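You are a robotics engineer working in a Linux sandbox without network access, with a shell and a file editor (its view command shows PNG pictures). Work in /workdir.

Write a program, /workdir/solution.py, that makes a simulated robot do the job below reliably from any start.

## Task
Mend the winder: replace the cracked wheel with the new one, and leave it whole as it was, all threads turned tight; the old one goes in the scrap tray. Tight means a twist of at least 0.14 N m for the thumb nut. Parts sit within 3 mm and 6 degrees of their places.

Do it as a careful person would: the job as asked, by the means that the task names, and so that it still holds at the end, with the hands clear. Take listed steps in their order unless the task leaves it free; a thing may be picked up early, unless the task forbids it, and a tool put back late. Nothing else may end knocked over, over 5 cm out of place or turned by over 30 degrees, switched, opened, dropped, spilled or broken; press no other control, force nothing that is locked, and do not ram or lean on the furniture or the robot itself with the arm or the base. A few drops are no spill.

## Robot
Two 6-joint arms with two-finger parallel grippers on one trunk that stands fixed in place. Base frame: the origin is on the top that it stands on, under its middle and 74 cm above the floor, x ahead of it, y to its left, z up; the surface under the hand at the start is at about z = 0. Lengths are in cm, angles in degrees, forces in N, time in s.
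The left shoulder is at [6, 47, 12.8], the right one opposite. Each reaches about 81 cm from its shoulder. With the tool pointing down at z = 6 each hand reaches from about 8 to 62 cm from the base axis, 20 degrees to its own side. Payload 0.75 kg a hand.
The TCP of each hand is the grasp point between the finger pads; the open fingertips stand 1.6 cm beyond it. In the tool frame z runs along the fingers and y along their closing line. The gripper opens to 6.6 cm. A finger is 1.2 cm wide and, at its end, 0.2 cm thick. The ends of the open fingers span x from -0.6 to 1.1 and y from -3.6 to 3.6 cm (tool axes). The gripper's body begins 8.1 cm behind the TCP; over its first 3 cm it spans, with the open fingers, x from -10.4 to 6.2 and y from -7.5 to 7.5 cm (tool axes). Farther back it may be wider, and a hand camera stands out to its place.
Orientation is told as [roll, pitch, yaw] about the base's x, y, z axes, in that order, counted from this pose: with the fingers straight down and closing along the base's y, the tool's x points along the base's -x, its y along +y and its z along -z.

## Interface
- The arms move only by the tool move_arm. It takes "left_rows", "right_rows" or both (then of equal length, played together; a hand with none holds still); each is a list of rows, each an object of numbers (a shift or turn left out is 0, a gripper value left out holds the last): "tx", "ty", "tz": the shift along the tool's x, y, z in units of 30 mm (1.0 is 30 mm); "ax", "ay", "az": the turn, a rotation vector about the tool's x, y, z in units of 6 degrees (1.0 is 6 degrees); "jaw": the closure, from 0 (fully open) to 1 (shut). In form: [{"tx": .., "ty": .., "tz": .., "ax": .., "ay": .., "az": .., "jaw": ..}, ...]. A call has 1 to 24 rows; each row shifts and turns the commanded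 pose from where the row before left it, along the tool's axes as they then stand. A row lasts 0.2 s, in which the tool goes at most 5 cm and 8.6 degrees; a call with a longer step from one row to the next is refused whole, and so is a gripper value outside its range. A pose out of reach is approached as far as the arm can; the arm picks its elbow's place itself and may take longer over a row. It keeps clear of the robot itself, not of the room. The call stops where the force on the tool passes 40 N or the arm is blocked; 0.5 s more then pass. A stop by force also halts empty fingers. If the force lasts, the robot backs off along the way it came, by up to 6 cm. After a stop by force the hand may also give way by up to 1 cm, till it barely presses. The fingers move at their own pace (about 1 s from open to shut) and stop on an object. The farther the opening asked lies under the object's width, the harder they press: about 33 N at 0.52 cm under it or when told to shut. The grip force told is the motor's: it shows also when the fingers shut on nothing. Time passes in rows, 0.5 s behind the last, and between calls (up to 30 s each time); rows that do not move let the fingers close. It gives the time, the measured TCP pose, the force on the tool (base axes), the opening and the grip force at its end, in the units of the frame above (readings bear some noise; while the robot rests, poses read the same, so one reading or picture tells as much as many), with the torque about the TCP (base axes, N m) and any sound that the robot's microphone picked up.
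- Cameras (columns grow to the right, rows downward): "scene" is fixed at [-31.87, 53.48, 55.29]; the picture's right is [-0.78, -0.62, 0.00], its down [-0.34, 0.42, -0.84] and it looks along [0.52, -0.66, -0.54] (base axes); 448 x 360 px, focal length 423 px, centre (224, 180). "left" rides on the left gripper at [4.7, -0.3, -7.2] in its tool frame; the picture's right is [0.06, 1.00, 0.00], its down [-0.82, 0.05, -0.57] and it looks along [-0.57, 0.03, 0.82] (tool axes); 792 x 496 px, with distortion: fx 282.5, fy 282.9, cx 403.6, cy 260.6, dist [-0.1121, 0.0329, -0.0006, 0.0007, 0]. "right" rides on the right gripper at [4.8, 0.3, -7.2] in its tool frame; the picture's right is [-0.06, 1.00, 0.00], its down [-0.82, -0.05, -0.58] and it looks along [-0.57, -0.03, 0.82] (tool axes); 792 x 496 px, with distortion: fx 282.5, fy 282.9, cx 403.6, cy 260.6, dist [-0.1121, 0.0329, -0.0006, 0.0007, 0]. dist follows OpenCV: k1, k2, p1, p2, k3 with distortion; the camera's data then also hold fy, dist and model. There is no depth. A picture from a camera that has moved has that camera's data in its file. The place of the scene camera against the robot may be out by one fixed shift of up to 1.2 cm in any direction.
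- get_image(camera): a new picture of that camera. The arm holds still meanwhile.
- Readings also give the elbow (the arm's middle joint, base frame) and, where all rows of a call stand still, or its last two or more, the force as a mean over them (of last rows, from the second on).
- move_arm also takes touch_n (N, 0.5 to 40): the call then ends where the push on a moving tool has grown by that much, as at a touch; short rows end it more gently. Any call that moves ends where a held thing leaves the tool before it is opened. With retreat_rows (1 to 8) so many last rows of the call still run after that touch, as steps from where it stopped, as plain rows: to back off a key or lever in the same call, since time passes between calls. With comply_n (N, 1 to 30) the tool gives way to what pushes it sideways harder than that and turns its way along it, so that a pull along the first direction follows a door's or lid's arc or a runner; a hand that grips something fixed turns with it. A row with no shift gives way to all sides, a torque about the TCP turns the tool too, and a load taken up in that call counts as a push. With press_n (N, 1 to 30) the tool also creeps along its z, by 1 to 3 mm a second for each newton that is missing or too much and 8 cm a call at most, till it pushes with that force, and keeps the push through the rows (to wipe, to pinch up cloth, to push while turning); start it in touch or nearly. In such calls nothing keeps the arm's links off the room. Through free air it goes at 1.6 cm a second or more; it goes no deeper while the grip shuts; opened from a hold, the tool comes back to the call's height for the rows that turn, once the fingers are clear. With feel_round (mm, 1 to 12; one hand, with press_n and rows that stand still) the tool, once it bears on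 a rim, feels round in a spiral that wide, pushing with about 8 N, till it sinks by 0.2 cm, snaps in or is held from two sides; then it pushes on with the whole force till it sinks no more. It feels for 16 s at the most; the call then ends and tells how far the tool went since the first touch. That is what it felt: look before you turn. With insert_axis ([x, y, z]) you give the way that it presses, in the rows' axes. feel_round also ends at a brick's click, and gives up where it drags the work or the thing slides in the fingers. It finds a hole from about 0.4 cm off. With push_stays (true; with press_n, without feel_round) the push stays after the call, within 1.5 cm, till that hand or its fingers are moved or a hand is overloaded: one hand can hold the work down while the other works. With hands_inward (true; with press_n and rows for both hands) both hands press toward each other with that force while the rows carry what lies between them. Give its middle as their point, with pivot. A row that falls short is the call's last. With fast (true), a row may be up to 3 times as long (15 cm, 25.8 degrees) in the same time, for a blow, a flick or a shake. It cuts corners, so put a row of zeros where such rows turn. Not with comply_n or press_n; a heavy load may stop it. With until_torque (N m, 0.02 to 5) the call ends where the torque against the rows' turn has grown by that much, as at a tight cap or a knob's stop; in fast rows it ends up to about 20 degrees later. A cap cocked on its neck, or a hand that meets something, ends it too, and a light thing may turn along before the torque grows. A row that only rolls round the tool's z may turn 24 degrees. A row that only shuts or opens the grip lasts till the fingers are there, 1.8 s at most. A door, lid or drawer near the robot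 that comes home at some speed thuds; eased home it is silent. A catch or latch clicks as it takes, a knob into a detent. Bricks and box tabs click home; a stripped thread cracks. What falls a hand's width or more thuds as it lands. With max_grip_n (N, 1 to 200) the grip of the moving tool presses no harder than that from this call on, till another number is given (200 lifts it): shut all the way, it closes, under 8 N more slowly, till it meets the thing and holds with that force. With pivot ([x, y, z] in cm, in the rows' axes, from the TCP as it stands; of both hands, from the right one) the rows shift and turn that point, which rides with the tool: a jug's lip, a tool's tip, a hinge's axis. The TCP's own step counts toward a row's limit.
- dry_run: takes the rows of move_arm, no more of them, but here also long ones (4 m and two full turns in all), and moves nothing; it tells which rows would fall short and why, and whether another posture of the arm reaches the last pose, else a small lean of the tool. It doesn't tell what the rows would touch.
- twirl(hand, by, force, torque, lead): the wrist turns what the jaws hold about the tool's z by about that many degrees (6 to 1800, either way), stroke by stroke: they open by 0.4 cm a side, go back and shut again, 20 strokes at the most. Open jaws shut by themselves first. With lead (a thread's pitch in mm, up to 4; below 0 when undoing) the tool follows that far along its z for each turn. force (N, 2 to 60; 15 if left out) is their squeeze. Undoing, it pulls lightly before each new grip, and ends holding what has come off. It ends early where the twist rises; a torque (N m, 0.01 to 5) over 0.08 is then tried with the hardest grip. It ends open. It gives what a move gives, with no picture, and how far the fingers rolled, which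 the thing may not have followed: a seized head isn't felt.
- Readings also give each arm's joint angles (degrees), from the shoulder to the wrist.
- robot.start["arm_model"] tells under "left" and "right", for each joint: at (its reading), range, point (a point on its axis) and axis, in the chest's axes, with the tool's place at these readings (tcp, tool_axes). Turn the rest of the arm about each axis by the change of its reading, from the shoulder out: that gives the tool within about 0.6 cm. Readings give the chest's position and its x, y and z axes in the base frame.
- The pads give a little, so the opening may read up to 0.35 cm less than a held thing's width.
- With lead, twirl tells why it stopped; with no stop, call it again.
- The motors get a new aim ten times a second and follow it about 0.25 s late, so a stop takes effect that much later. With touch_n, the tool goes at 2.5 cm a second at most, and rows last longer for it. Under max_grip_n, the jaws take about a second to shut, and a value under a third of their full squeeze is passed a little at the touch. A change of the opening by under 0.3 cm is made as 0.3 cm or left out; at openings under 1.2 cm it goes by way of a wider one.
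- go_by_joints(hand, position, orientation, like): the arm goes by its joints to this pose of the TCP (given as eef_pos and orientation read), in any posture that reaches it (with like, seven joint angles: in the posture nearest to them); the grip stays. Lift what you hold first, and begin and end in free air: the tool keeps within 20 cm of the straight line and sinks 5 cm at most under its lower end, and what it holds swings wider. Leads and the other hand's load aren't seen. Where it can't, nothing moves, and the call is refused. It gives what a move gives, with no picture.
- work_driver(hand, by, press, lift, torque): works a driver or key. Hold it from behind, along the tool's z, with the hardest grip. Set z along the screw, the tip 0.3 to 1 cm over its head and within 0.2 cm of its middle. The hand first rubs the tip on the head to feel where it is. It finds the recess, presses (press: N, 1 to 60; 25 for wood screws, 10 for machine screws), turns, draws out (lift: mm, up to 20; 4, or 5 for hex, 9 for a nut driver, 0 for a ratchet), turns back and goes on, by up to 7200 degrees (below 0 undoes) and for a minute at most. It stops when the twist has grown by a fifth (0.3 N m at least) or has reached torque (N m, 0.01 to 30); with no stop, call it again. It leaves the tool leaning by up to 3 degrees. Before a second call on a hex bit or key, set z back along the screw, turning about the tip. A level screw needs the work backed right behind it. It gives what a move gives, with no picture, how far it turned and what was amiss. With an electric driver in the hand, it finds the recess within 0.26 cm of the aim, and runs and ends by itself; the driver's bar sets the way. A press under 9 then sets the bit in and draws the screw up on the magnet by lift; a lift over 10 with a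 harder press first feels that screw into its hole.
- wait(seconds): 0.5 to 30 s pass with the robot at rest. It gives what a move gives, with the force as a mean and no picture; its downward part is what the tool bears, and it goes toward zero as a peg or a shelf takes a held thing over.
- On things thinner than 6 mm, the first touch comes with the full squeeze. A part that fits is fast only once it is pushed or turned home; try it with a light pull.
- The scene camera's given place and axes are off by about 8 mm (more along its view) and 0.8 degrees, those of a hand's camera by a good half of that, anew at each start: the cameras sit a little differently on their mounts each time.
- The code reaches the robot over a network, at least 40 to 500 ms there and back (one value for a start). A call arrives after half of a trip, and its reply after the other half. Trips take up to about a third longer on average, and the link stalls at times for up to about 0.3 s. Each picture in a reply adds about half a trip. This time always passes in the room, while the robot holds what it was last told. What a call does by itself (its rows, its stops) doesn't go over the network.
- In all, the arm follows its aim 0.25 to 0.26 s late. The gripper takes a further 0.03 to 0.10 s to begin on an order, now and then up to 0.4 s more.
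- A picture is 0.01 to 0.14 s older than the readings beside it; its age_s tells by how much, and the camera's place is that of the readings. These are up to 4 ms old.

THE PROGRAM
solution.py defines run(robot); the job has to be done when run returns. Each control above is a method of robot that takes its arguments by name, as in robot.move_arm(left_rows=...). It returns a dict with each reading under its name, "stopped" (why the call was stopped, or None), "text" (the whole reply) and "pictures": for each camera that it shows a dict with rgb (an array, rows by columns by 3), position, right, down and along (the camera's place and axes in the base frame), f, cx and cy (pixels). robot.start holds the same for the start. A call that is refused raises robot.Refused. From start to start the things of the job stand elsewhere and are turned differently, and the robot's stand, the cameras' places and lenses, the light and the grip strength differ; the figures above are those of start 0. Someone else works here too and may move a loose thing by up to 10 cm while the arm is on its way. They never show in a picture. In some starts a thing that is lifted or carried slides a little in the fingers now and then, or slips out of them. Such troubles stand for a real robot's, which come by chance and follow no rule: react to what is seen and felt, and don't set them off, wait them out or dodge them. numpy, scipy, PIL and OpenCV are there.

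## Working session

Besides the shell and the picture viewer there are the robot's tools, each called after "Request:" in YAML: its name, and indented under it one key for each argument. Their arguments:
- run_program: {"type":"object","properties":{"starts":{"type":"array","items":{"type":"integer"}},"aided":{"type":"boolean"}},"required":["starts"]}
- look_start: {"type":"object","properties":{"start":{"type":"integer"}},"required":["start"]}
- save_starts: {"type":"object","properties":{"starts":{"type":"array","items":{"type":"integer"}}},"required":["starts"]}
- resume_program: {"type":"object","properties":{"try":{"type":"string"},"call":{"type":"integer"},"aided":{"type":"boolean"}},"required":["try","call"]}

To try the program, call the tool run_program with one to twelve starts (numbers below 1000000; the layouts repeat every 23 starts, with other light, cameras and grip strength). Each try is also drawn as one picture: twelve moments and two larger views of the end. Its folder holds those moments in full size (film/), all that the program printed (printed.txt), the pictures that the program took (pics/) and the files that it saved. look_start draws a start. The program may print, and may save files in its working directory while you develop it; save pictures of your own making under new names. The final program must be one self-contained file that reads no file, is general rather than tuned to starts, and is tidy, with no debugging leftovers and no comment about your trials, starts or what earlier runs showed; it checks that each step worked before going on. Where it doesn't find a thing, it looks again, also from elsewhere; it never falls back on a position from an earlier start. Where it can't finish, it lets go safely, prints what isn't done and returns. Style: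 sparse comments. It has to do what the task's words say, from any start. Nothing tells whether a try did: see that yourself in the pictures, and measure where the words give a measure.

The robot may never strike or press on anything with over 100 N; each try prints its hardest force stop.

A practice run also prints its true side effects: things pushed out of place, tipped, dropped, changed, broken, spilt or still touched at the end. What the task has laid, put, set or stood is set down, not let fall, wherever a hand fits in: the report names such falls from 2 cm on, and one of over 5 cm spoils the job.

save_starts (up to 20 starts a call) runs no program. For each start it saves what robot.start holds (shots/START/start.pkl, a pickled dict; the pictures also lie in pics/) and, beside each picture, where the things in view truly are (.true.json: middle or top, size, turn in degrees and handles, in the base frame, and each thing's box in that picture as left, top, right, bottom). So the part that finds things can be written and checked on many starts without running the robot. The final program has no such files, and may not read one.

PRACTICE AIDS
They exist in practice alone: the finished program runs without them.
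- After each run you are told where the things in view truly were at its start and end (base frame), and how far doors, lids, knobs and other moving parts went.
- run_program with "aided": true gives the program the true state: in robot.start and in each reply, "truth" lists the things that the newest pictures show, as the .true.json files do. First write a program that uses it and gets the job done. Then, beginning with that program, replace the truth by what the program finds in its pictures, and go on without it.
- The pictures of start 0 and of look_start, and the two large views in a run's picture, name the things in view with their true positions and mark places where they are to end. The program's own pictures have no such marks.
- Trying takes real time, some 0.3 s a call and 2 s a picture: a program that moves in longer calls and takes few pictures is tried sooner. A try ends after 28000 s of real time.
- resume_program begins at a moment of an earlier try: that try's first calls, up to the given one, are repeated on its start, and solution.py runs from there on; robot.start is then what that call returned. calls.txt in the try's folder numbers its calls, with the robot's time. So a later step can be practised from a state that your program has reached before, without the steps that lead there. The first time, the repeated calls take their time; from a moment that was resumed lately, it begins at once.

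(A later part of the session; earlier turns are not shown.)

```bash
cd /workdir; cat src/e_site.py src/f_plan.py src/g_eyes.py
```

```text
# ---------------------------------------------------------------- the site

CELL = 0.5
TABLE = np.stack(np.meshgrid(np.arange(-4, 56, CELL), np.arange(-72, 72.1, CELL), [0.0], indexing='ij'), -1)[:, :, 0]
TENT = np.array([21.0, 9.65, 26.5])
BODY = np.array([*UNDERSIDE, *(UNDERSIDE - 4 * UP)] + [(x, y, -20) for x, y in circle(5, n=8)[0]])


class Site:
    """The winder's pose W, estimated together with both arms' joint offsets; the bare table; the leaflet."""

    def __init__(self, arms):
        self.arms, self.W, self.leaflet = arms, None, None
        self.cov = np.diag(np.r_[rad(np.tile([2, 2, 2, 3, 3, 4], 2)), 0, 0, 0] ** 2)
        self.last = {arm: arm.q for arm in arms}
        self.wood, self.bare, self.free = {}, np.zeros(TABLE.shape[:2], bool), np.zeros(TABLE.shape[:2])

    def loosen(self, shift, turn):
        self.cov[12:, 12:] += np.diag([shift, shift, rad(turn)]) ** 2

    def sensitivity(self, arm):
        H, k = np.zeros((6, 15)), 6 * self.arms.index(arm)
        H[:, k:k + 6] = swivel(arm.T[:3, 3] - self.W[:3, 3]) @ arm.chain(arm.q + arm.offset)[1]
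        H[[0, 1, 5], [12, 13, 14]] = -1
        return H

    def expect(self, arm):
        """Allow for what the joints' errors may have changed by; gives how far off the winder may then appear."""
        k = 6 * self.arms.index(arm) + np.arange(6)
        self.cov[k, k] += (rad(0.08) + abs(arm.q - self.last[arm]) * (0.015, 0.015, 0.015, 0.01, 0.01, 0.002)) ** 2
        self.last[arm] = arm.q
        self.loosen(0.02, 0.05)
        H = self.sensitivity(arm)
        return 4 * H @ self.cov @ H.T + spread((0.3, 0.3, 0.1), (0.3, 0.3, 1))

    def update(self, arm, fit):
        """Kalman step from a fit of the winder in this arm's newest picture."""
        seen, noise = inv(arm.T) @ fit.T, fit.cov + spread(0.005, 0.02)
        H, miss = self.sensitivity(arm), diff(fit.T, self.W)
        if miss @ np.linalg.solve(H @ self.cov @ H.T + noise, miss) > 40:
            self.loosen(norm(miss[:2]), deg(abs(miss[5])))
        total = np.zeros(15)
        for _ in range(3):
            H, miss = self.sensitivity(arm), diff(arm.T @ seen, self.W)
            gain = self.cov @ H.T @ inv(H @ self.cov @ H.T + noise)
            step = gain @ (miss + H @ total) - total
            total += step
            for k, each in enumerate(self.arms):
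                each.offset = each.offset + step[6 * k:6 * k + 6]
            self.W = nudge(self.W, np.array([step[12], step[13], 0, 0, 0, step[14]]))
        self.cov -= gain @ H @ self.cov

    def learn_wood(self, view):
        pts, out = rectangle(-6.5, 12.5, -6.6, 6.6, 1.4)
        ring = np.vstack([pts + 2 * out, pts + 3.5 * out])
        uv = view.project(apply(self.W, np.c_[ring, np.zeros(len(ring))]))
        self.wood[view.arm] = np.median(view.sample(view.tints()[0], uv[view.clear(uv)][None])[0], 0)

    def bare_pixels(self, view):
        chroma, sharpness = view.tints()
        bare = (norm(chroma - self.wood[view.arm], axis=2) < 0.115) & (sharpness < 0.027)
        return cv2.medianBlur(bare.astype(np.uint8), 5)

    def map_table(self, view):
        uv = view.project(TABLE)
        seen = view.clear(uv) & (norm(TABLE - view.C[:3, 3], axis=2) < 1.6 * view.C[2, 3])
        self.bare[seen] = (view.sample(cv2.erode(self.bare_pixels(view), np.ones((3, 3))), uv) > 0)[seen]

    def chart(self, outlines):
        """Each cell's distance from the nearest thing on the map or in these outlines."""
        bare = self.bare.astype(np.uint8)
        for X in outlines + [apply(self.W, BASE.P)]:
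            cv2.fillConvexPoly(bare, cv2.convexHull(np.int32((X - TABLE[0, 0])[:, 1::-1] / CELL + 0.5)), 0)
        self.free = cv2.distanceTransform(np.pad(bare, 1), cv2.DIST_L2, 5)[1:-1, 1:-1] * CELL

    def space(self, X):
        i, j = np.moveaxis((X - TABLE[0, 0])[..., :2] / CELL + 0.5, -1, 0).astype(int)
        return self.free[np.clip(i, 0, len(self.free) - 1), np.clip(j, 0, self.free.shape[1] - 1)]

    def find_walls(self):
        """A wall may stand where the bare table ends beside each arm."""
        for arm in self.arms:
            rows = (TABLE[:, 0, 0] > 19) & (TABLE[:, 0, 0] < 34)
            outer = self.bare[rows][:, ::arm.sign][:, TABLE[0, :, 1] >= 46]
            ends = 46 + CELL * np.cumprod(outer, 1).sum(1)
            arm.room = max(LEAST_ROOM, np.median(ends[ends > 48]) - 50.5 if (ends > 48).any() else 0)

    def find_leaflet(self, views):
        """The tent-folded leaflet, if it stands beyond the winder: there the bare table ends along its front's outline."""
        along, up = np.linspace(-19, 19, 14), np.linspace(0.04, 0.4, 7)
        rings = [np.array([(x, -TENT[1] - 1.2 * d, -3.3 * min(d, 0)) for x in along]
                          + [(s * (TENT[0] + 1.2 * d), TENT[1] * (u - 1), TENT[2] * u) for s in (-1, 1) for u in up]) for d in (1.5, -0.7)]
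        places = np.array([(x, y, 0) for x in np.arange(self.W[0, 3] + 16, 58) for y in np.arange(-20.0, 21)])
        masks, best = [self.bare_pixels(view) for view in views], 0.6
        for yaw in range(-114, -65, 3):
            agree, seen = np.zeros((2, len(places), len(rings[0])))
            for view, mask in zip(views, masks):
                outside, inside = (view.project(places[:, None] + apply(flat(yaw=yaw), ring)) for ring in rings)
                clear = view.clear(outside) & view.clear(inside)
                agree += clear & (view.sample(mask, outside) > view.sample(mask, inside))
                seen += clear
            score = np.minimum(*(agree[:, k].sum(1) / (seen[:, k].sum(1) + 2) for k in (slice(14), slice(14, None))))
            score += 0.2 * agree.sum(1) / (seen.sum(1) + 2)
            if score.max() > best:
                best, self.leaflet = score.max(), flat(*places[score.argmax()], yaw)
        return best

    def clearance(self, poses, hull=FINGERTIPS):
        """The least distance of the gripper and the points hull from the leaflet, at these tool poses."""
        if self.leaflet is None:
            return np.inf
        x, y, z = np.vstack([apply(inv(self.leaflet) @ T, np.r_[BODY, hull]) for T in poses]).T
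        gaps = np.array([abs(x) - TENT[0], 0.94 * (abs(y) - TENT[1] * (1 - z / TENT[2])), z - TENT[2]])
        return gaps.max(0).min()

    def off_winder(self, X):
        """Level distance of points from the winder's base."""
        x, y, _ = apply(inv(self.W), X).T
        return np.hypot(np.maximum(abs(x - 3) - 9.5, 0), np.maximum(abs(y) - 6.6, 0))

    def aloft(self, T, hull, least=0.0):
        """T, raised till the points hull (in the tool's frame) pass over the winder and the low things on the table."""
        X = apply(T, hull)
        height = 10.2 if self.W is None else np.interp(self.off_winder(X), (2, 7), (10.2, 5.8))
        return raised(T, max(least, (height - X[:, 2]).max()))

    def headroom(self, T):
        """How far the gripper's body is above the winder and the low things on the table."""
        X = apply(T, UNDERSIDE)
        return (X[:, 2] - np.where(self.off_winder(X) < 1.5, 7.2, np.where(self.space(X) < 1.5, 3.3, 0))).min()

    def parking(self, arm, footprint):
        """Places for a thing on the bare table, each with a cost: near, roomy and easy to get to is best."""
        spots, axle = TABLE[::3, ::3].reshape(-1, 3), self.W[:3, 3]
        x, y = spots[:, 0] - 6, 47 - spots[:, 1] * arm.sign
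        spots = spots[(self.space(spots) > 3) & (abs(np.hypot(x, y) - 37) < 15) & (y > 0) & (x > 4)]
        turns = [flat(yaw=yaw) for yaw in range(0, 360, 15)]
        room = np.array([self.space(spots[:, None] + apply(T, footprint)).min(1) for T in turns]).T
        way = axle + (spots - axle)[:, None] * np.linspace(0, 1, 12)[:, None]
        cost = norm(spots - axle, axis=1) * (0.15 + 0.1 * np.maximum(0, 4 - self.space(way)).mean(1))
        cost += np.maximum(0, 20 - 0.24 * spots[:, 1] * arm.sign - spots[:, 0])
        cost += [4 * max(0, 5 - self.clearance([hand(spot + UP * 2, 0)])) for spot in spots]
        cost = np.where(room > 1.2, cost[:, None] + 2 * np.maximum(0, 4 - room), np.inf)
        places = []
        for _ in range(6):
            if (cost < np.inf).any():
                k = cost.min(1).argmin()
                places += [(c, shifted(T, spots[k])) for c, T in zip(cost[k], turns) if c < np.inf]
                cost[norm(spots - spots[k], axis=1) < 4] = np.inf
        return sorted(places, key=first)


# ---------------------------------------------------------------- planning

HOVER = 2.7
TIP = np.array([0.0, 0.0, 1.6])
LEANS = (0, 3, 6, 9, 12, 15, 18, 21, 25, -10, 29, 33, 37, 41, 45, -20, -30)


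class Miss(Exception):
    """A step has not worked."""


def ensure(ok, trouble):
    if not ok:
        raise Miss(trouble)


def spins(T):
    return [(0, T @ flat(yaw=yaw)) for yaw in range(0, 360, 10)]


def apart(A, B):
    return norm(A[:2, 3] - B[:2, 3])


class Part:
    """A loose thing. Its frame is on its axis at its underside; it looks the same after a turn by period.

    On the winder it goes on at the height entry, slides down to rest and ends at seat.
    """

    def __init__(self, name, shape, radius, period=0, seat=0.0, rest=None, entry=AXLE_TOP,
                 depth=0.0, width=0.0, pad=0.2, turns=(0,)):
        self.name, self.shape, self.radius, self.period = name, shape, radius, period
        self.seat, self.rest, self.entry = seat, rest or seat, entry
        self.depth, self.width, self.pad, self.turns = depth, width, pad, turns
        self.gap = width + min(1.5, 0.42 * width)
        self.T, self.seen = None, False

    def grip(self, turn, lean):
        """Tool pose in the part's frame, with the fingertips at the height depth."""
        return hand((0, 0, self.depth), turn, lean) @ pose(p=-TIP - (self.pad, 0, 0))

    def hull(self, hold):
        """The lowest points of the fingers and of the part in their hold, in the tool's frame."""
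        return np.vstack([FINGERTIPS, apply(hold, self.shape.P[::5]), apply(hold, self.shape.P[::5] * (1, 1, 0))])

    def alike(self, T):
        return [(0, T)] if self.period else spins(T)

    def footprint(self):
        return np.r_[self.shape.P[::4], np.c_[circle(self.gap / 2 + 0.5, n=8)[0], np.zeros(8)]]

    def attitudes(self, floor, tilts=(0,)):
        """Ways in which the part may lie with its lowest point at the height floor."""
        base, found = np.r_[self.shape.P, self.shape.P * (1, 1, 0)], []
        for tilt in tilts:
            for way in circle(1, n=12)[1] if tilt else [(0, 0)]:
                R = rot(np.r_[way, 0] * rad(tilt))
                T = pose(R, UP * (floor - (base @ R[2]).min()))
                found += [flat(yaw=yaw) @ T for yaw in np.arange(0, self.period or 1, 7.5)]
        return found


def effort(site, arm, T, hull, margin=1.5, bound=np.inf):
    """How awkward it is to work at T and straight above it; infinite if the arm can't, or if it is beyond bound."""
    cost = 0.03 * abs(wrap(yaw_of(T @ pose(DOWN)))) + 0.15 * tilt_of(T @ pose(DOWN))
    cost += 8 * sum(apart(T, U) < 3 and norm(diff(T, U)[3:]) < rad(15) for U in arm.mishaps)
    if cost > bound:
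        return np.inf
    top = site.aloft(T, hull, HOVER)
    room = min(site.clearance([T, top]), site.headroom(T) + 1)
    cost += 2 * max(0, arm.stretch(top) - 54) + 3 * max(0, 4 - room)
    return cost if cost < bound and room > 1.5 and arm.reaches(T, margin) and arm.reaches(top, margin) else np.inf


def easiest(site, arm, part, G, places, margin=1.5, bound=np.inf):
    """The effort for the easiest of these places of the part in the grip G, and that place."""
    hull, best = part.hull(inv(G)), (np.inf, None)
    for cost, T in places:
        best = min(best, (cost + effort(site, arm, T @ G, hull, margin, min(bound, best[0]) - cost), T), key=first)
    return best


def plan_grip(site, part, T, goals):
    """The arm and the grip that best take the part from T to one of goals(arm)."""
    best, places = (np.inf, None, None), {arm: goals(arm) for arm in site.arms}
    for lean, arm, turn in product(LEANS, site.arms, part.turns):
        G, cost = part.grip(turn, lean), max(0.2 * lean, -0.5 * lean) + 0.05 * abs(wrap(turn, 90))
        least = min(map(first, places[arm]), default=np.inf)
        if cost + least < best[0]:
            there, source = easiest(site, arm, part, G, part.alike(T), bound=best[0] - cost - least)
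            if there < np.inf:
                cost += there + easiest(site, arm, part, G, places[arm], bound=best[0] - cost - there)[0]
                best = min(best, (cost, arm, inv(T) @ source @ G), key=first)
    return best[1:]


def plan_strokes(site, nut):
    """The arm, lean and range of yaw that give the longest strokes on the nut."""
    best, centre = (0, None), site.W[:3, 3] + UP * nut.seat
    for lean in (0, 6, 9, 12, 15, 18, 21):
        for arm in site.arms:
            G = nut.grip(0, lean)
            if best[0] > 180:
                break
            yaws = -arm.sign * deg(arm.swing(flat(*centre) @ G)) + np.arange(-155, 156, 5)
            run = []
            for yaw in yaws:
                T = flat(*centre, yaw) @ G
                run = run[-56:] + [yaw] if effort(site, arm, T, nut.hull(inv(G))) < np.inf else []
                if len(run) > 6:
                    worth = run[-1] - run[0] - 3 * lean - 30 * max(0, arm.stretch(T) - 52)
                    best = max(best, (worth, arm, lean, run[0], run[-1]), key=first)
    ensure(best[1], 'no arm can turn the nut')
    return best[1:]


def plan_path(site, arm, start, goal):
    """Tool poses from start to goal that keep within reach and clear of the leaflet."""
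    direct, hull = arm.route(start, goal, 3.5), arm.hull()
    middle, options = direct[len(direct) // 2], []
    for x, y in ((0, 0), (-4, 4), (4, 0), (-8, 8), (8, 0), (-12, 12)):
        via = shifted(middle, (x, y * arm.sign, 0))
        poses = arm.route(start, via, 3.5) + arm.route(via, goal, 3.5) if x else direct
        poses = [site.aloft(T, hull) for T in poses]
        reached, room = all(arm.reaches(T, 0.3) for T in poses[:-1]), site.clearance(poses, hull)
        if reached and room >= min(3, site.clearance([start, goal], hull) - 0.5):
            return poses
        options.append((reached and room > 1, room, poses))
    return max(options, key=lambda o: o[:2])[2]


def lookout(site, arm, point):
    """A tool pose from which the point is seen from well above, clear of the fingers."""
    for height, lean in ((24, 10), (24, 16), (24, 22), (19, 22), (19, 30), (16, 38), (22, 0), (18, -12)):
        T = hand((0, 0, height), 0, lean)
        eye, ray = apply(T, arm.mount[:3, 3]), T[:3, :3] @ (-0.17, 0, 0.98)
        spot = np.r_[point[:2], 0] - eye + ray * eye[2] / ray[2]
        for forward in (0, 4):
            U = shifted(T, spot + (forward, 0, 0))
            if arm.reaches(U, 1.5) and site.clearance([U]) > 2:
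                return U
    return None


# ---------------------------------------------------------------- finding things

class Eyes:
    """Keeps track of the winder and the loose things. A mounted part's pose is kept in the winder's frame."""

    def __init__(self, site, things):
        self.site, self.things, self.mounted = site, things, {}

    def where(self, part):
        return self.site.W @ self.mounted[part] if part in self.mounted else part.T

    def note(self, part, T):
        if tilt_of(T) < 3 + 14 / part.radius:
            top = UP * part.shape.P[:, 2].mean()
            T = flat(*apply(T, top) - top, yaw_of(T))
        local = inv(self.site.W) @ T
        part.T, part.seen = T, True
        self.mounted.pop(part, None)
        if norm(local[:2, 3]) < 0.7 and local[2, 3] > part.seat - 0.6:
            self.mounted[part] = local

    def cover(self, arm, but=None):
        """The things that may hide edges from this arm's camera."""
        return [(part.shape, self.where(part)) for part in self.mounted if part is not but] + arm.load()

    def winder(self, view):
        """Refit the winder in this picture, searching all of it if need be."""
        site, arm = self.site, view.arm
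        fit = Fit(None) if site.W is None else best_fit(view, BASE, [site.W], site.expect(arm), self.cover(arm))
        if fit.support < 0.6 or fit.merit < 14:
            whole = Shape((BASE, 0), *[(part.shape, T[2, 3]) for part, T in self.mounted.items()])
            guesses = candidates(view, BASE, (16, 0), 24, [flat(yaw=yaw) for yaw in range(0, 360, 6)], 0.6, 4)
            cov = spread((2, 2, 0.01), (0.01, 0.01, 6)) + spread(1, 4, arm.T[:3, 3] - guesses[0][:3, 3])
            fit = best_fit(view, whole, guesses, cov, arm.load())
            if fit.support < 0.6 or fit.count < 80:
                return False
            if site.W is None:
                site.W = flat(*fit.T[:2, 3], 0, yaw_of(fit.T))
                site.loosen(10, 20)
                site.expect(arm)
        site.update(arm, fit)
        view.C = arm.camera(view.q)
        return True

    def outlines(self, but=None):
        return [apply(part.T, part.shape.P) for part in self.things if part.seen and part is not but and part not in self.mounted]

    def plausible(self, view, part, fit, support=0.6):
        others = [self.where(other) for other in self.things if other.seen and other is not part and other.width]
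        if part.width and any(norm(fit.T[:3, 3] - T[:3, 3]) < 0.6 for T in others):
            return False
        return (fit.support > support and fit.count > 20 and -1.2 < fit.T[2, 3] < 9
                and not view.off_colour(part.shape, fit.T, self.cover(view.arm, part)))

    def refit(self, view, part):
        """Refit a thing near its last place."""
        cov = spread((0.08, 0.08, 0.4), (1.5, 1.5, 5)) if part in self.mounted else spread((1, 1, 0.6), (4, 4, 6))
        fit = best_fit(view, part.shape, [self.where(part)], cov, self.cover(view.arm, part))
        if self.plausible(view, part, fit, 0.5 if part in self.mounted else 0.6):
            self.note(part, fit.T)
            return True
        return False

    def search(self, view, part, centre, radius, fallen=True):
        """Look for a thing within radius of centre: on the table, and if it may have fallen, on the axle or aslant."""
        self.mounted.pop(part, None)
        rounds, axle = [(centre, radius, part.attitudes(0.4))], self.site.W[:2, 3]
        if fallen and part.width:
            rounds += [(axle, 1, part.attitudes(part.seat + 0.3)), (axle, 11, part.attitudes(2.5)),
                       (centre, 11, part.attitudes(0.7, (12, 25, 38, 50)))]
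        best = Fit(None)
        for middle, reach, attitudes in rounds:
            if best.support < 0.8:
                count = min(10, 4 + len(attitudes) // 12)
                for T in candidates(view, part.shape, middle, reach, attitudes, 0.2 + 0.045 * part.radius, count):
                    fit = best_fit(view, part.shape, [T], spread((1.5, 1.5, 0.9), 7), self.cover(view.arm))
                    if fit.merit > best.merit and fit.count > len(part.shape.P) / 4 and self.plausible(view, part, fit):
                        best = fit
        if best.merit:
            turn = yaw_of(inv(best.T) @ part.T) if part.period and part.T is not None else 0
            self.note(part, best.T @ flat(yaw=turn - wrap(turn, part.period or 360)))
        return best.merit > 0

    def map_table(self, view):
        """Bring the map up to date round the held part."""
        view = copy.copy(view)
        view.mask = view.mask.copy()
        outline = cv2.convexHull(view.project(apply(view.arm.T, view.arm.hull())).astype(np.int32))
        cv2.fillConvexPoly(view.mask, outline, 1)
        view.mask = cv2.dilate(view.mask, np.ones((21, 21), np.uint8))
        self.site.map_table(view)
        self.site.chart(self.outlines())

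    def in_hand(self, view):
        """Refit the held part, which may have slid or swung between the fingers."""
        arm, view = view.arm, copy.copy(view)
        view.C, lever = arm.mount, TIP - 0.3 * UP - arm.hold[:3, 3]
        fit = best_fit(view, arm.held.shape, [arm.hold], spread((0.3, 0.06, 0.3), (1, 4, 1.5), lever))
        if fit.support < 0.7:
            guesses = [nudge(arm.hold, swivel(lever) @ (x, 0, z, 0, rad(swing), 0))
                       for x in (-0.4, 0, 0.4) for z in (-0.3, 0.3) for swing in (-16, 0, 16)]
            again = best_fit(view, arm.held.shape, guesses, spread((0.4, 0.1, 0.4), (3, 10, 4), lever))
            fit = again if again.merit > 1.15 * fit.merit else fit
        ensure(fit.support > 0.5, f'the {arm.held.name} is not seen in the hand')
        arm.hold = fit.T
```

```bash
cd /workdir; cat src/b_edges.py src/c_shapes.py; cat dev/hook.py; cat dev/tw.py
```

```text
# ---------------------------------------------------------------- edge models

# Expected change of log colour on crossing an edge outward; ANY takes either sign.
ANY = (0.0, 0.0, 0.0)
GREEN = (0.9, -0.9, 0.0)
YELLOW = (-0.7, 0.0, 0.7)
RED = (-0.8, 0.8, 0.0)
DARK = (0.33, 0.33, 0.33)
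LIGHT = (-0.33, -0.33, -0.33)


def circle(r, x=0.0, y=0.0, n=40):
    a = (np.arange(n) + 0.5) * 2 * np.pi / n
    out = np.c_[np.cos(a), np.sin(a)]
    return out * r + (x, y), out


def segment(a, b, n):
    a, b = np.array(a, float), np.array(b, float)
    d = (b - a) / norm(b - a)
    return a + np.outer((np.arange(n) + 0.5) / n, b - a), np.tile([d[1], -d[0]], (n, 1))


def rectangle(x0, x1, y0, y1, r=0.0, counts=(20, 20)):
    parts = [segment((x0 + r, y0), (x1 - r, y0), counts[0]), segment((x1, y0 + r), (x1, y1 - r), counts[1]),
             segment((x1 - r, y1), (x0 + r, y1), counts[0]), segment((x0, y1 - r), (x0, y0 + r), counts[1])]
    if r:
        pts, out = circle(r, n=16)
        parts.append((pts + np.where(out > 0, (x1 - r, y1 - r), (x0 + r, y0 + r)), out))
    return np.vstack([p[0] for p in parts]), np.vstack([p[1] for p in parts])


def arc(outline, keep):
    return outline[0][keep(outline[1])], outline[1][keep(outline[1])]


class Shape:
    """Sampled edges of a rigid thing, and the simple solids with which it hides edges."""

    def __init__(self, *stack):
        self.P, self.out, self.along, self.colour = (np.zeros((0, 3)) for _ in range(4))
        self.side, self.skin, self.tint, self.leeway = np.zeros(0), np.zeros((0, 3)), (0, 0), 0
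        self.cylinders, self.boxes = [], []
        for shape, z in stack:
            self.add(shape.P + UP * z, shape.out, shape.along, shape.colour, shape.side)
            self.boxes += [np.add(box, UP * z) for box in shape.boxes]
            self.cylinders += [np.add(cylinder, (0, 0, 0, z, z)) for cylinder in shape.cylinders]

    def add(self, P, out, along, colour, side=0):
        self.P, self.side = np.vstack([self.P, P]), np.r_[self.side, np.broadcast_to(side, len(P))]
        self.out = np.vstack([self.out, np.broadcast_to(out, P.shape)])
        self.along = np.vstack([self.along, np.broadcast_to(along, P.shape)])
        self.colour = np.vstack([self.colour, np.broadcast_to(colour, P.shape)])

    def line(self, a, b, n, out, colour):
        self.add(np.linspace(a, b, n), out, np.subtract(b, a) / norm(np.subtract(b, a)), colour)

    def edge(self, outline, z, colour=ANY, side=0):
        """side 1 or -1 keeps the edge only where its outward wall faces the camera, or faces away."""
        pts, out = outline
        out = np.c_[out, np.zeros(len(out))]
        self.add(np.c_[pts, np.full(len(pts), z)], out, np.cross(UP, out), colour, side)

    def silhouette(self, outline, z0, z1, colour=ANY):
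        self.edge(outline, z0, colour, 1)
        self.edge(outline, z1, colour, -1)

    def paint(self, points, z, tint, leeway):
        """Points on the top, and the chroma that they show."""
        self.skin, self.tint, self.leeway = np.c_[points, np.full(len(points), z)], tint, leeway

    def hides(self, eye, X):
        """Which points X are hidden from eye; both in the shape's frame."""
        d = eye - X
        length = norm(d, axis=1)
        d = d / length[:, None]
        d = np.where(abs(d) < 1e-9, 1e-9, d)
        hidden = np.zeros(len(X), bool)
        for lo, hi in self.boxes:
            a, b = (lo - X) / d, (hi - X) / d
            enter, leave = np.minimum(a, b).max(1), np.maximum(a, b).min(1)
            hidden |= np.minimum(leave, length) > np.maximum(enter, 0.25)
        for x, y, r, z0, z1 in self.cylinders:
            q = X[:, :2] - (x, y)
            a, b = (d[:, :2] ** 2).sum(1), (q * d[:, :2]).sum(1)
            root = b * b - a * ((q * q).sum(1) - r * r)
            s = np.sqrt(np.maximum(root, 0))
            u, v = (z0 - X[:, 2]) / d[:, 2], (z1 - X[:, 2]) / d[:, 2]
            enter, leave = np.maximum((-b - s) / a, np.minimum(u, v)), np.minimum((-b + s) / a, np.maximum(u, v))
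            hidden |= (root > 0) & (np.minimum(leave, length) > np.maximum(enter, 0.25))
        return hidden


class View:
    """One picture, with the camera's pose C in the frame that its things are placed in."""

    def __init__(self, pic, C=None):
        self.rgb = np.ascontiguousarray(pic['rgb'])
        self.img = cv2.GaussianBlur(self.rgb.astype(np.float32), (0, 0), 0.7)
        self.height, self.width = self.rgb.shape[:2]
        self.f = np.array([pic['f'], pic.get('fy', pic['f'])], float)
        self.centre = np.array([pic['cx'], pic['cy']], float)
        self.dist = np.array(pic.get('dist', np.zeros(5)), float)
        given = pose(Rotation.from_matrix(np.c_[pic['right'], pic['down'], pic['along']]).as_matrix(), pic['position'])
        self.C = given if C is None else C
        self.mask = np.zeros((self.height, self.width), np.uint8)

    def project(self, X):
        Y = (X - self.C[:3, 3]) @ self.C[:3, :3]
        depth = np.maximum(Y[..., 2], 0.2)
        x, y = np.clip(Y[..., 0] / depth, -2.5, 2.5), np.clip(Y[..., 1] / depth, -2.5, 2.5)
        k1, k2, p1, p2, k3 = self.dist
        r = x * x + y * y
        s = 1 + r * (k1 + r * (k2 + r * k3))
        uv = np.stack([x * s + 2 * p1 * x * y + p2 * (r + 2 * x * x), y * s + p1 * (r + 2 * y * y) + 2 * p2 * x * y], -1)
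        return uv * self.f + self.centre

    def sample(self, image, uv, border=cv2.BORDER_REPLICATE):
        uv = uv.astype(np.float32)
        return cv2.remap(image, uv[..., 0], uv[..., 1], cv2.INTER_LINEAR, borderMode=border)

    def clear(self, uv, margin=3):
        ok = ((uv >= margin) & (uv < (self.width - 1 - margin, self.height - 1 - margin))).all(-1)
        ij = np.where(ok[..., None], uv, 0).round().astype(int)
        return ok & (self.mask[ij[..., 1], ij[..., 0]] == 0)

    def tints(self):
        """Chroma, which shadows hardly change, and the sharpness of the changes in brightness."""
        log = np.log(cv2.GaussianBlur(self.img, (0, 0), 1.5) + 5)
        slopes = [cv2.Sobel(log.mean(2), -1, *d, scale=1 / 8) for d in ((0, 1), (1, 0))]
        return log[..., :2] - log[..., 1:], np.hypot(*slopes)

    def exposed(self, X, others):
        ok = self.clear(self.project(X))
        for other, T in others:
            ok &= ~other.hides(apply(inv(T), self.C[:3, 3]), apply(inv(T), X))
        return ok

    def visible(self, shape, T, others=()):
        facing = ((apply(inv(T), self.C[:3, 3]) - shape.P) * shape.out).sum(1)
        return np.flatnonzero((shape.side * facing >= 0) & self.exposed(apply(T, shape.P), [(shape, T), *others]))

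    def off_colour(self, shape, T, others=()):
        if not shape.leeway:
            return False
        X = apply(T, shape.skin)
        rgb = self.sample(self.img, self.project(X)[None])[0]
        log = np.log(rgb[self.exposed(X, others) & (rgb.max(1) < 235)] + 5)
        return len(log) > 2 and norm(np.median(log[:, :2] - log[:, 1:], 0) - shape.tint) > shape.leeway

    def normals(self, shape, T, index):
        P = shape.P[index]
        uv = self.project(apply(T, P))
        t = self.project(apply(T, P + 0.02 * shape.along[index])) - uv
        o = self.project(apply(T, P + 0.02 * shape.out[index])) - uv
        n = np.c_[t[:, 1], -t[:, 0]] / (norm(t, axis=1)[:, None] + 1e-9)
        return uv, n * np.where((n * o).sum(1) < 0, -1, 1)[:, None]

    def profiles(self, uv, n, colour, reach):
        """Edge strength and colour slope along each normal, at whole pixels from -reach to reach."""
        steps = np.arange(-reach - 3, reach + 4)
        line = uv[:, None] + n[:, None] * steps[None, :, None]
        t = np.c_[-n[:, 1], n[:, 0]][:, None]
        prof = sum(self.sample(self.img, line + k * t) for k in (-1.5, 0, 1.5)) / 3
        slope = (prof[:, 4:-2] - prof[:, 2:-4]) / 2
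        level = (prof[:, :-6] + prof[:, 1:-5] + prof[:, 5:-1] + prof[:, 6:]) / 4 + 10
        g = slope / level
        signed = (g * colour[:, None]).sum(2)
        strength = np.where(colour.any(1)[:, None], signed, norm(g, axis=2) * 0.58)
        return np.maximum(strength, 0), slope

    def find_edges(self, uv, n, colour, reach):
        """Offset of the likeliest edge along each normal, and a weight from 0 to 1."""
        strength, slope = self.profiles(uv, n, colour, reach + 1)
        steps = np.arange(-reach, reach + 1)
        mid = strength[:, 1:-1]
        peak = (mid >= strength[:, :-2]) & (mid >= strength[:, 2:])
        score = peak * mid / (mid + 0.06) * np.exp(-(steps / (reach + 0.5)) ** 2)
        k, rows = score.argmax(1) + 1, np.arange(len(uv))
        a, b, c = ((slope[rows, k + j] * slope[rows, k]).sum(1) for j in (-1, 0, 1))
        fine = np.clip((c - a) / (2 * np.maximum(2 * b - a - c, 1e-6)), -0.8, 0.8)
        weight = np.clip((strength[rows, k] - 0.012) / 0.035, 0, 1) * (score.max(1) > 0)
        return k - reach - 1 + fine, weight


class Fit:
    """A fitted pose T; support is the share of visible edge samples that found their edge."""

    def __init__(self, T, support=0.0, count=0, cov=np.eye(6)):
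        self.T, self.support, self.count, self.cov = T, support, count, cov
        self.merit = support * count


def swivel(lever):
    """Turns a small motion about a point at lever from a pose into the motion of that pose."""
    A = np.eye(6)
    A[:3, 3:] = np.cross(lever, np.eye(3)).T
    return A


def spread(shift, turn, lever=(0, 0, 0)):
    """Covariance of a pose that may be shifted (cm), and turned (degrees) about a point at lever from it."""
    A = swivel(lever) * np.r_[np.broadcast_to(shift, 3), rad(np.broadcast_to(turn, 3))]
    return A @ A.T


def fit_shape(view, shape, T, cov, others=(), reaches=(8, 5, 3, 2, 2), anchor=None):
    """Fit the shape's pose to the picture's edges, from T on; cov is how far it may lie from anchor."""
    anchor, prior = T if anchor is None else anchor, inv(cov)
    for reach in reaches:
        index = view.visible(shape, T, others)
        if len(index) < 8:
            return Fit(T)
        uv, n = view.normals(shape, T, index)
        offset, weight = view.find_edges(uv, n, shape.colour[index], reach)
        P, goal = shape.P[index], uv + n * offset[:, None]

        def misses(U):
            return ((view.project(apply(U, P)) - goal) * n).sum(1)

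        J = np.stack([(misses(nudge(T, e * 1e-4)) - misses(T)) / 1e-4 for e in np.eye(6)], 1)
        for scale in (0.6, 0.4, 0.3):
            r = misses(T)
            w = 0.5 * weight / (1 + (r / (scale * reach)) ** 2) ** 2 / max(1, reach / 3) ** 2
            H = J.T @ (J * w[:, None]) + prior
            T = nudge(T, -np.linalg.solve(H, J.T @ (w * r) + prior @ diff(anchor, T)))
    good = weight * (abs(misses(T)) < 1.1)
    return Fit(T, good.mean(), good.sum(), inv(H))


def best_fit(view, shape, guesses, cov, others=(), jitter=0.3):
    """The best fit from several guesses, tried again from around itself in case it has caught a wrong edge."""
    fits = [(fit_shape(view, shape, T, cov, others, reaches), T)
            for T in guesses for reaches in ((12, 9, 6, 4, 3, 2), (5, 4, 3, 2))]
    best, anchor = max(fits, key=lambda f: f[0].merit)
    for _ in range(2):
        around = [shifted(best.T, d * jitter) for d in np.r_[np.eye(3), -np.eye(3), np.zeros((1, 3))]]
        again = max((fit_shape(view, shape, T, cov, others, anchor=anchor) for T in around), key=lambda f: f.merit)
        best, gain = max(best, again, key=lambda f: f.merit), again.merit - best.merit
        if gain < 0.05 * best.merit:
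            break
    return best


def candidates(view, shape, centre, radius, attitudes, cell, count):
    """Likeliest poses of the shape in these attitudes near centre, from the picture laid flat at each edge's height."""
    middle = np.r_[(shape.P.min(0) + shape.P.max(0))[:2] / 2, 0]
    half, pad = int(radius / cell), int(norm(shape.P - middle, axis=1).max() / cell) + 2
    steps = np.arange(-half - pad, half + pad + 1) * cell
    grid = np.stack(np.meshgrid(centre[0] + steps, centre[1] + steps, [0.0], indexing='ij'), -1)[:, :, 0]
    pixels = cell * view.f[0] / view.C[2, 3]
    picture = np.log(cv2.GaussianBlur(view.img, (0, 0), 0.3 * pixels) + 10)
    slopes, maps = {}, {}

    def edge_map(level, direction, colour):
        if level not in slopes:
            uv = view.project(grid + UP * level * cell)
            laid = view.sample(picture, uv)
            seen = cv2.erode(view.clear(uv).astype(np.uint8), np.ones((3, 3), np.uint8))[..., None]
            slopes[level] = [cv2.Sobel(laid, -1, *d, scale=1 / 4) * seen for d in ((0, 1), (1, 0))]
        if (level, direction, colour) not in maps:
            c, s = np.float32([np.cos(direction * np.pi / 8), np.sin(direction * np.pi / 8)])
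            gx, gy = slopes[level]
            across, along = c * gx + s * gy, c * gy - s * gx
            if any(colour):
                across, along = across @ np.float32(colour), along @ np.float32(colour)
            else:
                across, along = norm(across, axis=2) * 0.58, norm(along, axis=2) * 0.58
            strength = np.maximum(across - abs(along) - 0.02, 0)
            maps[level, direction, colour] = cv2.blur(cv2.dilate(strength / (strength + 0.1), np.ones((2, 2))), (2, 2), anchor=(0, 0))
        return maps[level, direction, colour]

    size, found = 2 * half + 1, []
    for A in attitudes:
        A = shifted(A, -A[:3, :3] @ middle * (1, 1, 0))
        cells, out = (apply(A, shape.P) / cell).round().astype(int), np.cross(shape.along @ A[:3, :3].T, UP)
        out *= np.sign((out * (shape.out @ A[:3, :3].T)).sum(1))[:, None]
        directions = (np.arctan2(out[:, 1], out[:, 0]) * 8 / np.pi).round().astype(int) % 16
        score = np.zeros((size, size), np.float32)
        for (i, j, level), direction, colour in zip(cells + (pad, pad, 0), directions, shape.colour):
            score += edge_map(level, direction, tuple(colour))[i:i + size, j:j + size]
        for _ in range(count):
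            i, j = np.unravel_index(score.argmax(), score.shape)
            found.append((score[i, j], shifted(A, grid[i + pad, j + pad])))
            score[max(i - 4, 0):i + 5, max(j - 4, 0):j + 5] = 0
    best, P = [], shape.P[::9]
    for _, T in sorted(found, key=lambda f: -f[0]):
        if len(best) < count and all(norm(apply(T, P) - apply(U, P), axis=1).max() > 4 * cell for U in best):
            best.append(T)
    return best


# ---------------------------------------------------------------- the things

AXLE_TOP = 7.7
STEEL, BRASS = (0.02, 0.02), (0.14, 0.43)


def finger_shape(opening):
    S = Shape()
    for s in (-1, 1):
        for a, b, out, n in (((-0.08, -0.006, 1.607), (0.62, -0.006, 1.607), (0, 0, 1), 5),
                             ((-0.273, 0.016, 1.35), (-2.351, 0.599, -4.3), (-1, 0, 0), 30),
                             ((0.866, 0.3, 1.3), (1.453, 1.655, -1.7), (0, 1, 0), 16),
                             ((2.354, 1.1, -4.327), (2.51, 2.6, -4.327), (1, 0, 1), 12)):
            a, b = (np.add(p, (0, opening / 2, 0)) * (1, s, 1) for p in (a, b))
            S.line(a, b, n, np.multiply(out, (1, s, 1)), DARK)
    return S


def mask_fingers(view, tool, opening):
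    blade = [(-0.4, -0.03, 1.7), (0.8, -0.03, 1.7), (0.8, 0.25, 1.7), (-0.4, 0.25, 1.7), (-2.7, 0.6, -5),
             (2.1, 0.6, -4), (2.1, 2.9, -4), (-2.7, 3, -5)]
    knuckle = [(2.4, 0.5, -4.2), (2.6, 4.2, -4.2), (3.1, 0.5, -5), (3.1, 4.2, -5), (-2, 0.7, -6), (-2, 4.2, -6), (2.5, 4.2, -6)]
    for s in (-1, 1):
        for hull in (blade, knuckle):
            X = np.add(hull, (0, opening / 2, 0)) * (1, s, 1)
            X = (X[:, None] + X[None]).reshape(-1, 3) / 2
            cv2.fillConvexPoly(view.mask, cv2.convexHull(view.project(apply(tool, X)).astype(np.int32)), 1)
    view.mask = cv2.dilate(view.mask, np.ones((5, 5), np.uint8))


def base_shape():
    """The winder without its loose parts; the origin is under the axle and x points to the spool pin's end."""
    S = Shape()
    S.silhouette(rectangle(-6.48, 12.48, -6.58, 6.58, 1.43, (36, 26)), 0, 1.38, GREEN)
    S.edge(rectangle(3.9, 10.5, -5.95, -4.85, 0, (14, 3)), 1.49, YELLOW)
    S.edge(circle(1.3, 10.2, 3.8, 20), 1.49, RED)
    S.edge(circle(0.8, 10, -2.8, 12), 2.99, ANY, -1)
    S.edge(circle(1.03, 5.45, 0, 16), 4.33, ANY, -1)
    S.edge(circle(1.08, n=20), 1.75, YELLOW)
    S.edge(circle(0.295, n=10), AXLE_TOP, LIGHT)
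    for y in (-5.41, 5.41):
        S.edge(circle(0.148, 0, y, 8), 5.16, LIGHT)
        S.edge(circle(0.78, 0, y, 12), 3.6)
        S.cylinders += [(0, y, 0.75, 1.4, 3.55), (0, y, 0.3, 3.5, 4.9)]
    S.cylinders += [(0, 0, 0.5, 1.8, 7.4), (5.45, 0, 1, 1, 4.2), (10.2, 3.8, 0.25, 1.4, 6.5), (10, -2.8, 0.8, 1.4, 2.85)]
    return S


def wheel_shape(tyre, tint):
    S = Shape()
    S.silhouette(circle(4.2, n=60), 0.4, 1.02, tyre)
    S.edge(circle(3.7, n=60), 1.28, LIGHT)
    S.edge(circle(3.3, n=40), 1.28, DARK)
    S.edge(circle(1.36, n=24), 3.48)
    S.edge(circle(0.535, n=16), 3.48, DARK)
    S.paint(np.r_[circle(0.95, n=8)[0], circle(2.6, n=8)[0]], [3.48] * 8 + [1] * 8, tint, 0.22)
    S.cylinders += [(0, 0, 4.1, 0.2, 0.8), (0, 0, 1.36, 0, 3.4)]
    return S


def bridge_shape():
    S = Shape()
    S.silhouette(rectangle(-2.1, 2.1, -6.4, 6.4, 0, (8, 24)), 0.1, 1.03)
    S.edge(circle(1.5, n=32), 1.03)
    S.paint([(x, y) for x in (-1.2, 1.2) for y in (-5, -3.7, -2.4, 2.4, 3.7, 5)], 1.03, (-0.3, 0.15), 0.25)
    for s in (-1, 1):
        S.edge(circle(0.385, 0, 5.41 * s, 10), 1.03, DARK)
        S.boxes += [np.sort([(-2.05, 1.5 * s, 0), (2.05, 6.35 * s, 0.95)], 0), np.sort([(1.5 * s, -1.5, 0), (2.05 * s, 1.5, 0.95)], 0)]
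    return S


def crank_shape():
    S = Shape()
    S.edge(arc(circle(1.3, n=32), lambda out: abs(out[:, 1]) > 0.45), 1.04)
    S.edge(circle(0.528, n=16), 1.04, DARK)
    S.edge(arc(circle(1.48, 3.59, 0, 32), lambda out: out[:, 0] > -0.9), 0.96)
    S.edge(segment((-4.6, -0.565), (-1.4, -0.565), 10), 0.95)
    S.edge(segment((-1.4, 0.565), (-4.6, 0.565), 10), 0.95)
    S.edge(circle(0.6, -5.34, 0, 12), 3.72, ANY, -1)
    S.paint(np.r_[circle(0.8, 3.6, 0, 6)[0], circle(0.9, n=6)[0], [(-2, 0), (-3, 0)]], 1, STEEL, 0.2)
    S.boxes += [np.array([(-6, -0.5, 0.1), (3, 0.5, 0.8)])]
    S.cylinders += [(0, 0, 1.25, 0, 0.9), (3.6, 0, 1.43, 0, 0.9), (-5.4, 0, 0.7, 0.7, 3.6)]
    return S


def nut_shape():
    S = Shape()
    S.edge(circle(1.308, n=36), 1.5)
    S.edge(circle(1.37, n=28), 0.15, ANY, 1)
    S.edge(circle(0.43, n=18), 1.5)
    S.paint(circle(0.87, n=12)[0], 1.5, (0.22, 0.9), 0.45)
    S.cylinders += [(0, 0, 1.3, 0, 1.45)]
    return S


def tray_shape():
    S = Shape()
    S.silhouette(rectangle(-6.5, 6.5, -6.5, 6.5, 1.0, (20, 20)), 0, 2.6, RED)
    return S


BASE = base_shape()


# ---- dev hooks
import pickle as _pk, time as _time
_LOG = open('log.txt', 'w')
np.set_printoptions(suppress=True, linewidth=220, precision=2)
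def log(*a): print(*a, file=_LOG, flush=True)
_N = [0]; _TR = {}; _T = [0]; _DEPTH = [0]
def _ori(T): return Rotation.from_matrix(T[:3, :3] @ DOWN).as_euler('xyz', degrees=True).round(1)
def _po(T): return f"{T[:3, 3].round(2)} {Rotation.from_matrix(T[:3, :3]).as_euler('xyz', degrees=True).round(1)}"
def _notes(r): return [l for l in r['text'].split('\n') if l and not l.startswith(('left_', 'right_', 'chest', 't:')) and 'joints allow' not in l]
_read = Arm.read
def _rd(s, r):
    _read(s, r); _T[0] = r['t']
    log(f"      [{r['t']:.0f}] {s.side[0]}", s.T[:3, 3].round(2), _ori(s.T), 'F', s.force, 'Mz', s.torque[2], 'op', s.opening, s.squeeze, (r['stopped'] or '')[:70], *([n[:90] for n in _notes(r) if not r['stopped']] if r['t'] else []))
Arm.read = _rd
def _look(s):
    r = s.robot.get_image(camera=s.side); pic = r['pictures'][s.side]
    view = View(pic, s.T @ s.mount); mask_fingers(view, s.T, s.opening); _N[0] += 1; view.arm, view.q = s, s.q
    _TR.clear(); _TR.update({t['name']: t for t in r.get('truth') or [] if 'centre' in t})
    j = _JOB[0]
    _pk.dump(dict(pic=pic, T=s.T, mount=s.mount, opening=s.opening, q=s.q, offset=s.offset, side=s.side, truth=r.get('truth'), t=s.reply['t'],
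                  W=j.site.W, bare=j.site.bare, leaflet=j.site.leaflet, cov=j.site.cov, wood={a.side: w for a, w in j.site.wood.items()}, arms=[(a.q, a.offset, a.mount, a.room) for a in j.arms], seen=[p.name for p in j.eyes.things if p.seen], held=s.held and s.held.name, hold=s.hold, mounted={p.name: T for p, T in j.eyes.mounted.items()}, parts={p.name: p.T for p in j.eyes.things}), open(f'v{_N[0]:03d}.pkl', 'wb'))
    log('    look', _N[0], s.side); view.n = _N[0]
    return view
Arm.look = _look
_JOB = [None]; _init = Job.__init__
def _in(s, robot): _JOB[0] = s; _init(s, robot)
Job.__init__ = _in
_bf = best_fit; _LAST = [None]
def best_fit(*a, **k):
    f = _bf(*a, **k); _LAST[0] = f; _FITS.append(f'{f.support:.2f}/{f.count:.0f}'); return f
_FITS = []
def _true(name):
    t = _TR.get(name)
    if not t: return None
    if name == 'bobbin winder': return flat(*t['centre'][:2], 0, t['yaw']) @ flat(-3)
    T = flat(*t['centre'][:2], t['foot_top_z'][0], t['yaw'])
    return T @ flat(.55) if name == 'crank' else T
def _tr(name):
    T, W = _true(name), _true('bobbin winder')
    if T is None: return ''
    if W is not None and apart(T, W) < 3: T = inv(W) @ T; return f"TRUEw {T[:3, 3].round(2)} yaw {yaw_of(T):.0f} tilt {_TR[name]['tilt']}"
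    return f"TRUE {T[:3, 3].round(2)} yaw {yaw_of(T):.0f} tilt {_TR[name]['tilt']}"
def _rel(j, T):
    L = inv(j.site.W) @ T
    return 'w' + _po(L) if norm(L[:2, 3]) < 3 else _po(T)
def _wrap(cls, name, after=None, level=1):
    f = getattr(cls, name)
    def g(s, *a, **k):
        args = ' '.join(getattr(x, 'name', None) or getattr(x, 'side', None) or (f'{x:.1f}' if isinstance(x, (int, float)) else '') for x in a)
        if not after: log(' ' * level + f'{name.upper()} {args} t={_T[0]:.0f}')
        del _FITS[:]
        try: r = f(s, *a, **k)
        except Miss as e:
            if not hasattr(e, 'told'): e.told = 1; log('!! MISS in', name, ':', e, *_FITS)
            raise
        if after: log(' ' * level + name, args, *_FITS, after(s, r, *a))
        return r
    setattr(cls, name, g)
for _n in 'survey find find_winder take_off throw_out put_on screw_on inspect let_go recover'.split(): _wrap(Job, _n, level=0)
for _n in 'close_in take carry set_down mount offer release'.split(): _wrap(Job, _n)
_wrap(Job, 'stroke', lambda s, r, arm, lean, start, *a: f'done {r} turned {arm.heading(arm.T, arm.T[:3, :3]) - start:.0f} Mz {arm.torque[2]}', 2)
_wrap(Job, 'lower', lambda s, r, arm, T, *a: f'touched {r} dz {arm.T[2, 3] - T[2, 3]:.2f} ' + (_rel(s, arm.T @ arm.hold) if arm.held else ''), 2)
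_wrap(Eyes, 'winder', lambda s, r, v: f"{r} {s.site.W is not None and np.r_[s.site.W[:2, 3], yaw_of(s.site.W)].round(2)} {deg(v.arm.offset).round(1)} " + (f"TRUE {_true('bobbin winder')[:2, 3].round(2)} {_TR['bobbin winder']['yaw']}" if 'bobbin winder' in _TR else ''), 3)
for _n in ('refit', 'search'): _wrap(Eyes, _n, lambda s, r, v, p, *a: f"{r} {_rel(s, p.T) if r else ''} {_tr(p.name)}", 3)
_wrap(Eyes, 'in_hand', lambda s, r, v: f"hold {v.arm.hold[:3, 3].round(2)} {_ori(v.arm.hold)} at {_rel(s, v.arm.T @ v.arm.hold)} {_tr(v.arm.held.name)}", 3)
_pg, _ps = plan_grip, plan_strokes
def plan_grip(site, part, T, goals):
    t = _time.process_time(); arm, G = _pg(site, part, T, goals); log('  plan', part.name, arm and (arm.side, _ori(T @ G)), f'{_time.process_time() - t:.1f}s'); return arm, G
def plan_strokes(site, nut):
    t = _time.process_time(); r = _ps(site, nut); log('  strokes', r[0].side, np.round(r[1:]), f'{_time.process_time() - t:.1f}s'); return r
_fl = Site.find_leaflet
def _fl2(s, views):
    r = _fl(s, views); log('  leaflet', round(r, 2), s.leaflet is not None and _po(s.leaflet), 'rooms', [float(a.room) for a in s.arms]); _pk.dump(s.bare, open('bare.pkl', 'wb'))
Site.find_leaflet = _fl2
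_wrap(Job, 'comes_up', lambda s, r, arm, drag: f'{r} drag {drag}', 2)
import sys,glob,re
for d in sorted(glob.glob(f'/workdir/runs/{sys.argv[1]}_*')):
    out=[];y=''
    for l in open(d+'/log.txt'):
        if l.startswith('SCREW_ON'): out.append('\n     ON')
        if 'comes_up' in l: out.append('pull'+l.split()[3][0])
        m=re.search(r'thumb nut.*TRUEw \[[^\]]*\] yaw (\S+)',l)
        if m: y=m[1]
        m=re.match(r'  stroke \w+ \S+ \S+ \S+ (\S+) .*done (\w+) turned (\S+)',l)
        if m: out.append('.' if m[2]=='True' and m[1]=='15.0' else f"{'H' if m[1]=='200.0' else 'L'}{'' if m[2]=='True' else '!'+m[3]}@{y}")
        m=re.search(r'crank.*TRUEw \[[^\]]*\] yaw (\S+)',l)
    print(d[-3:],' '.join(out).replace('. ','.'))
```

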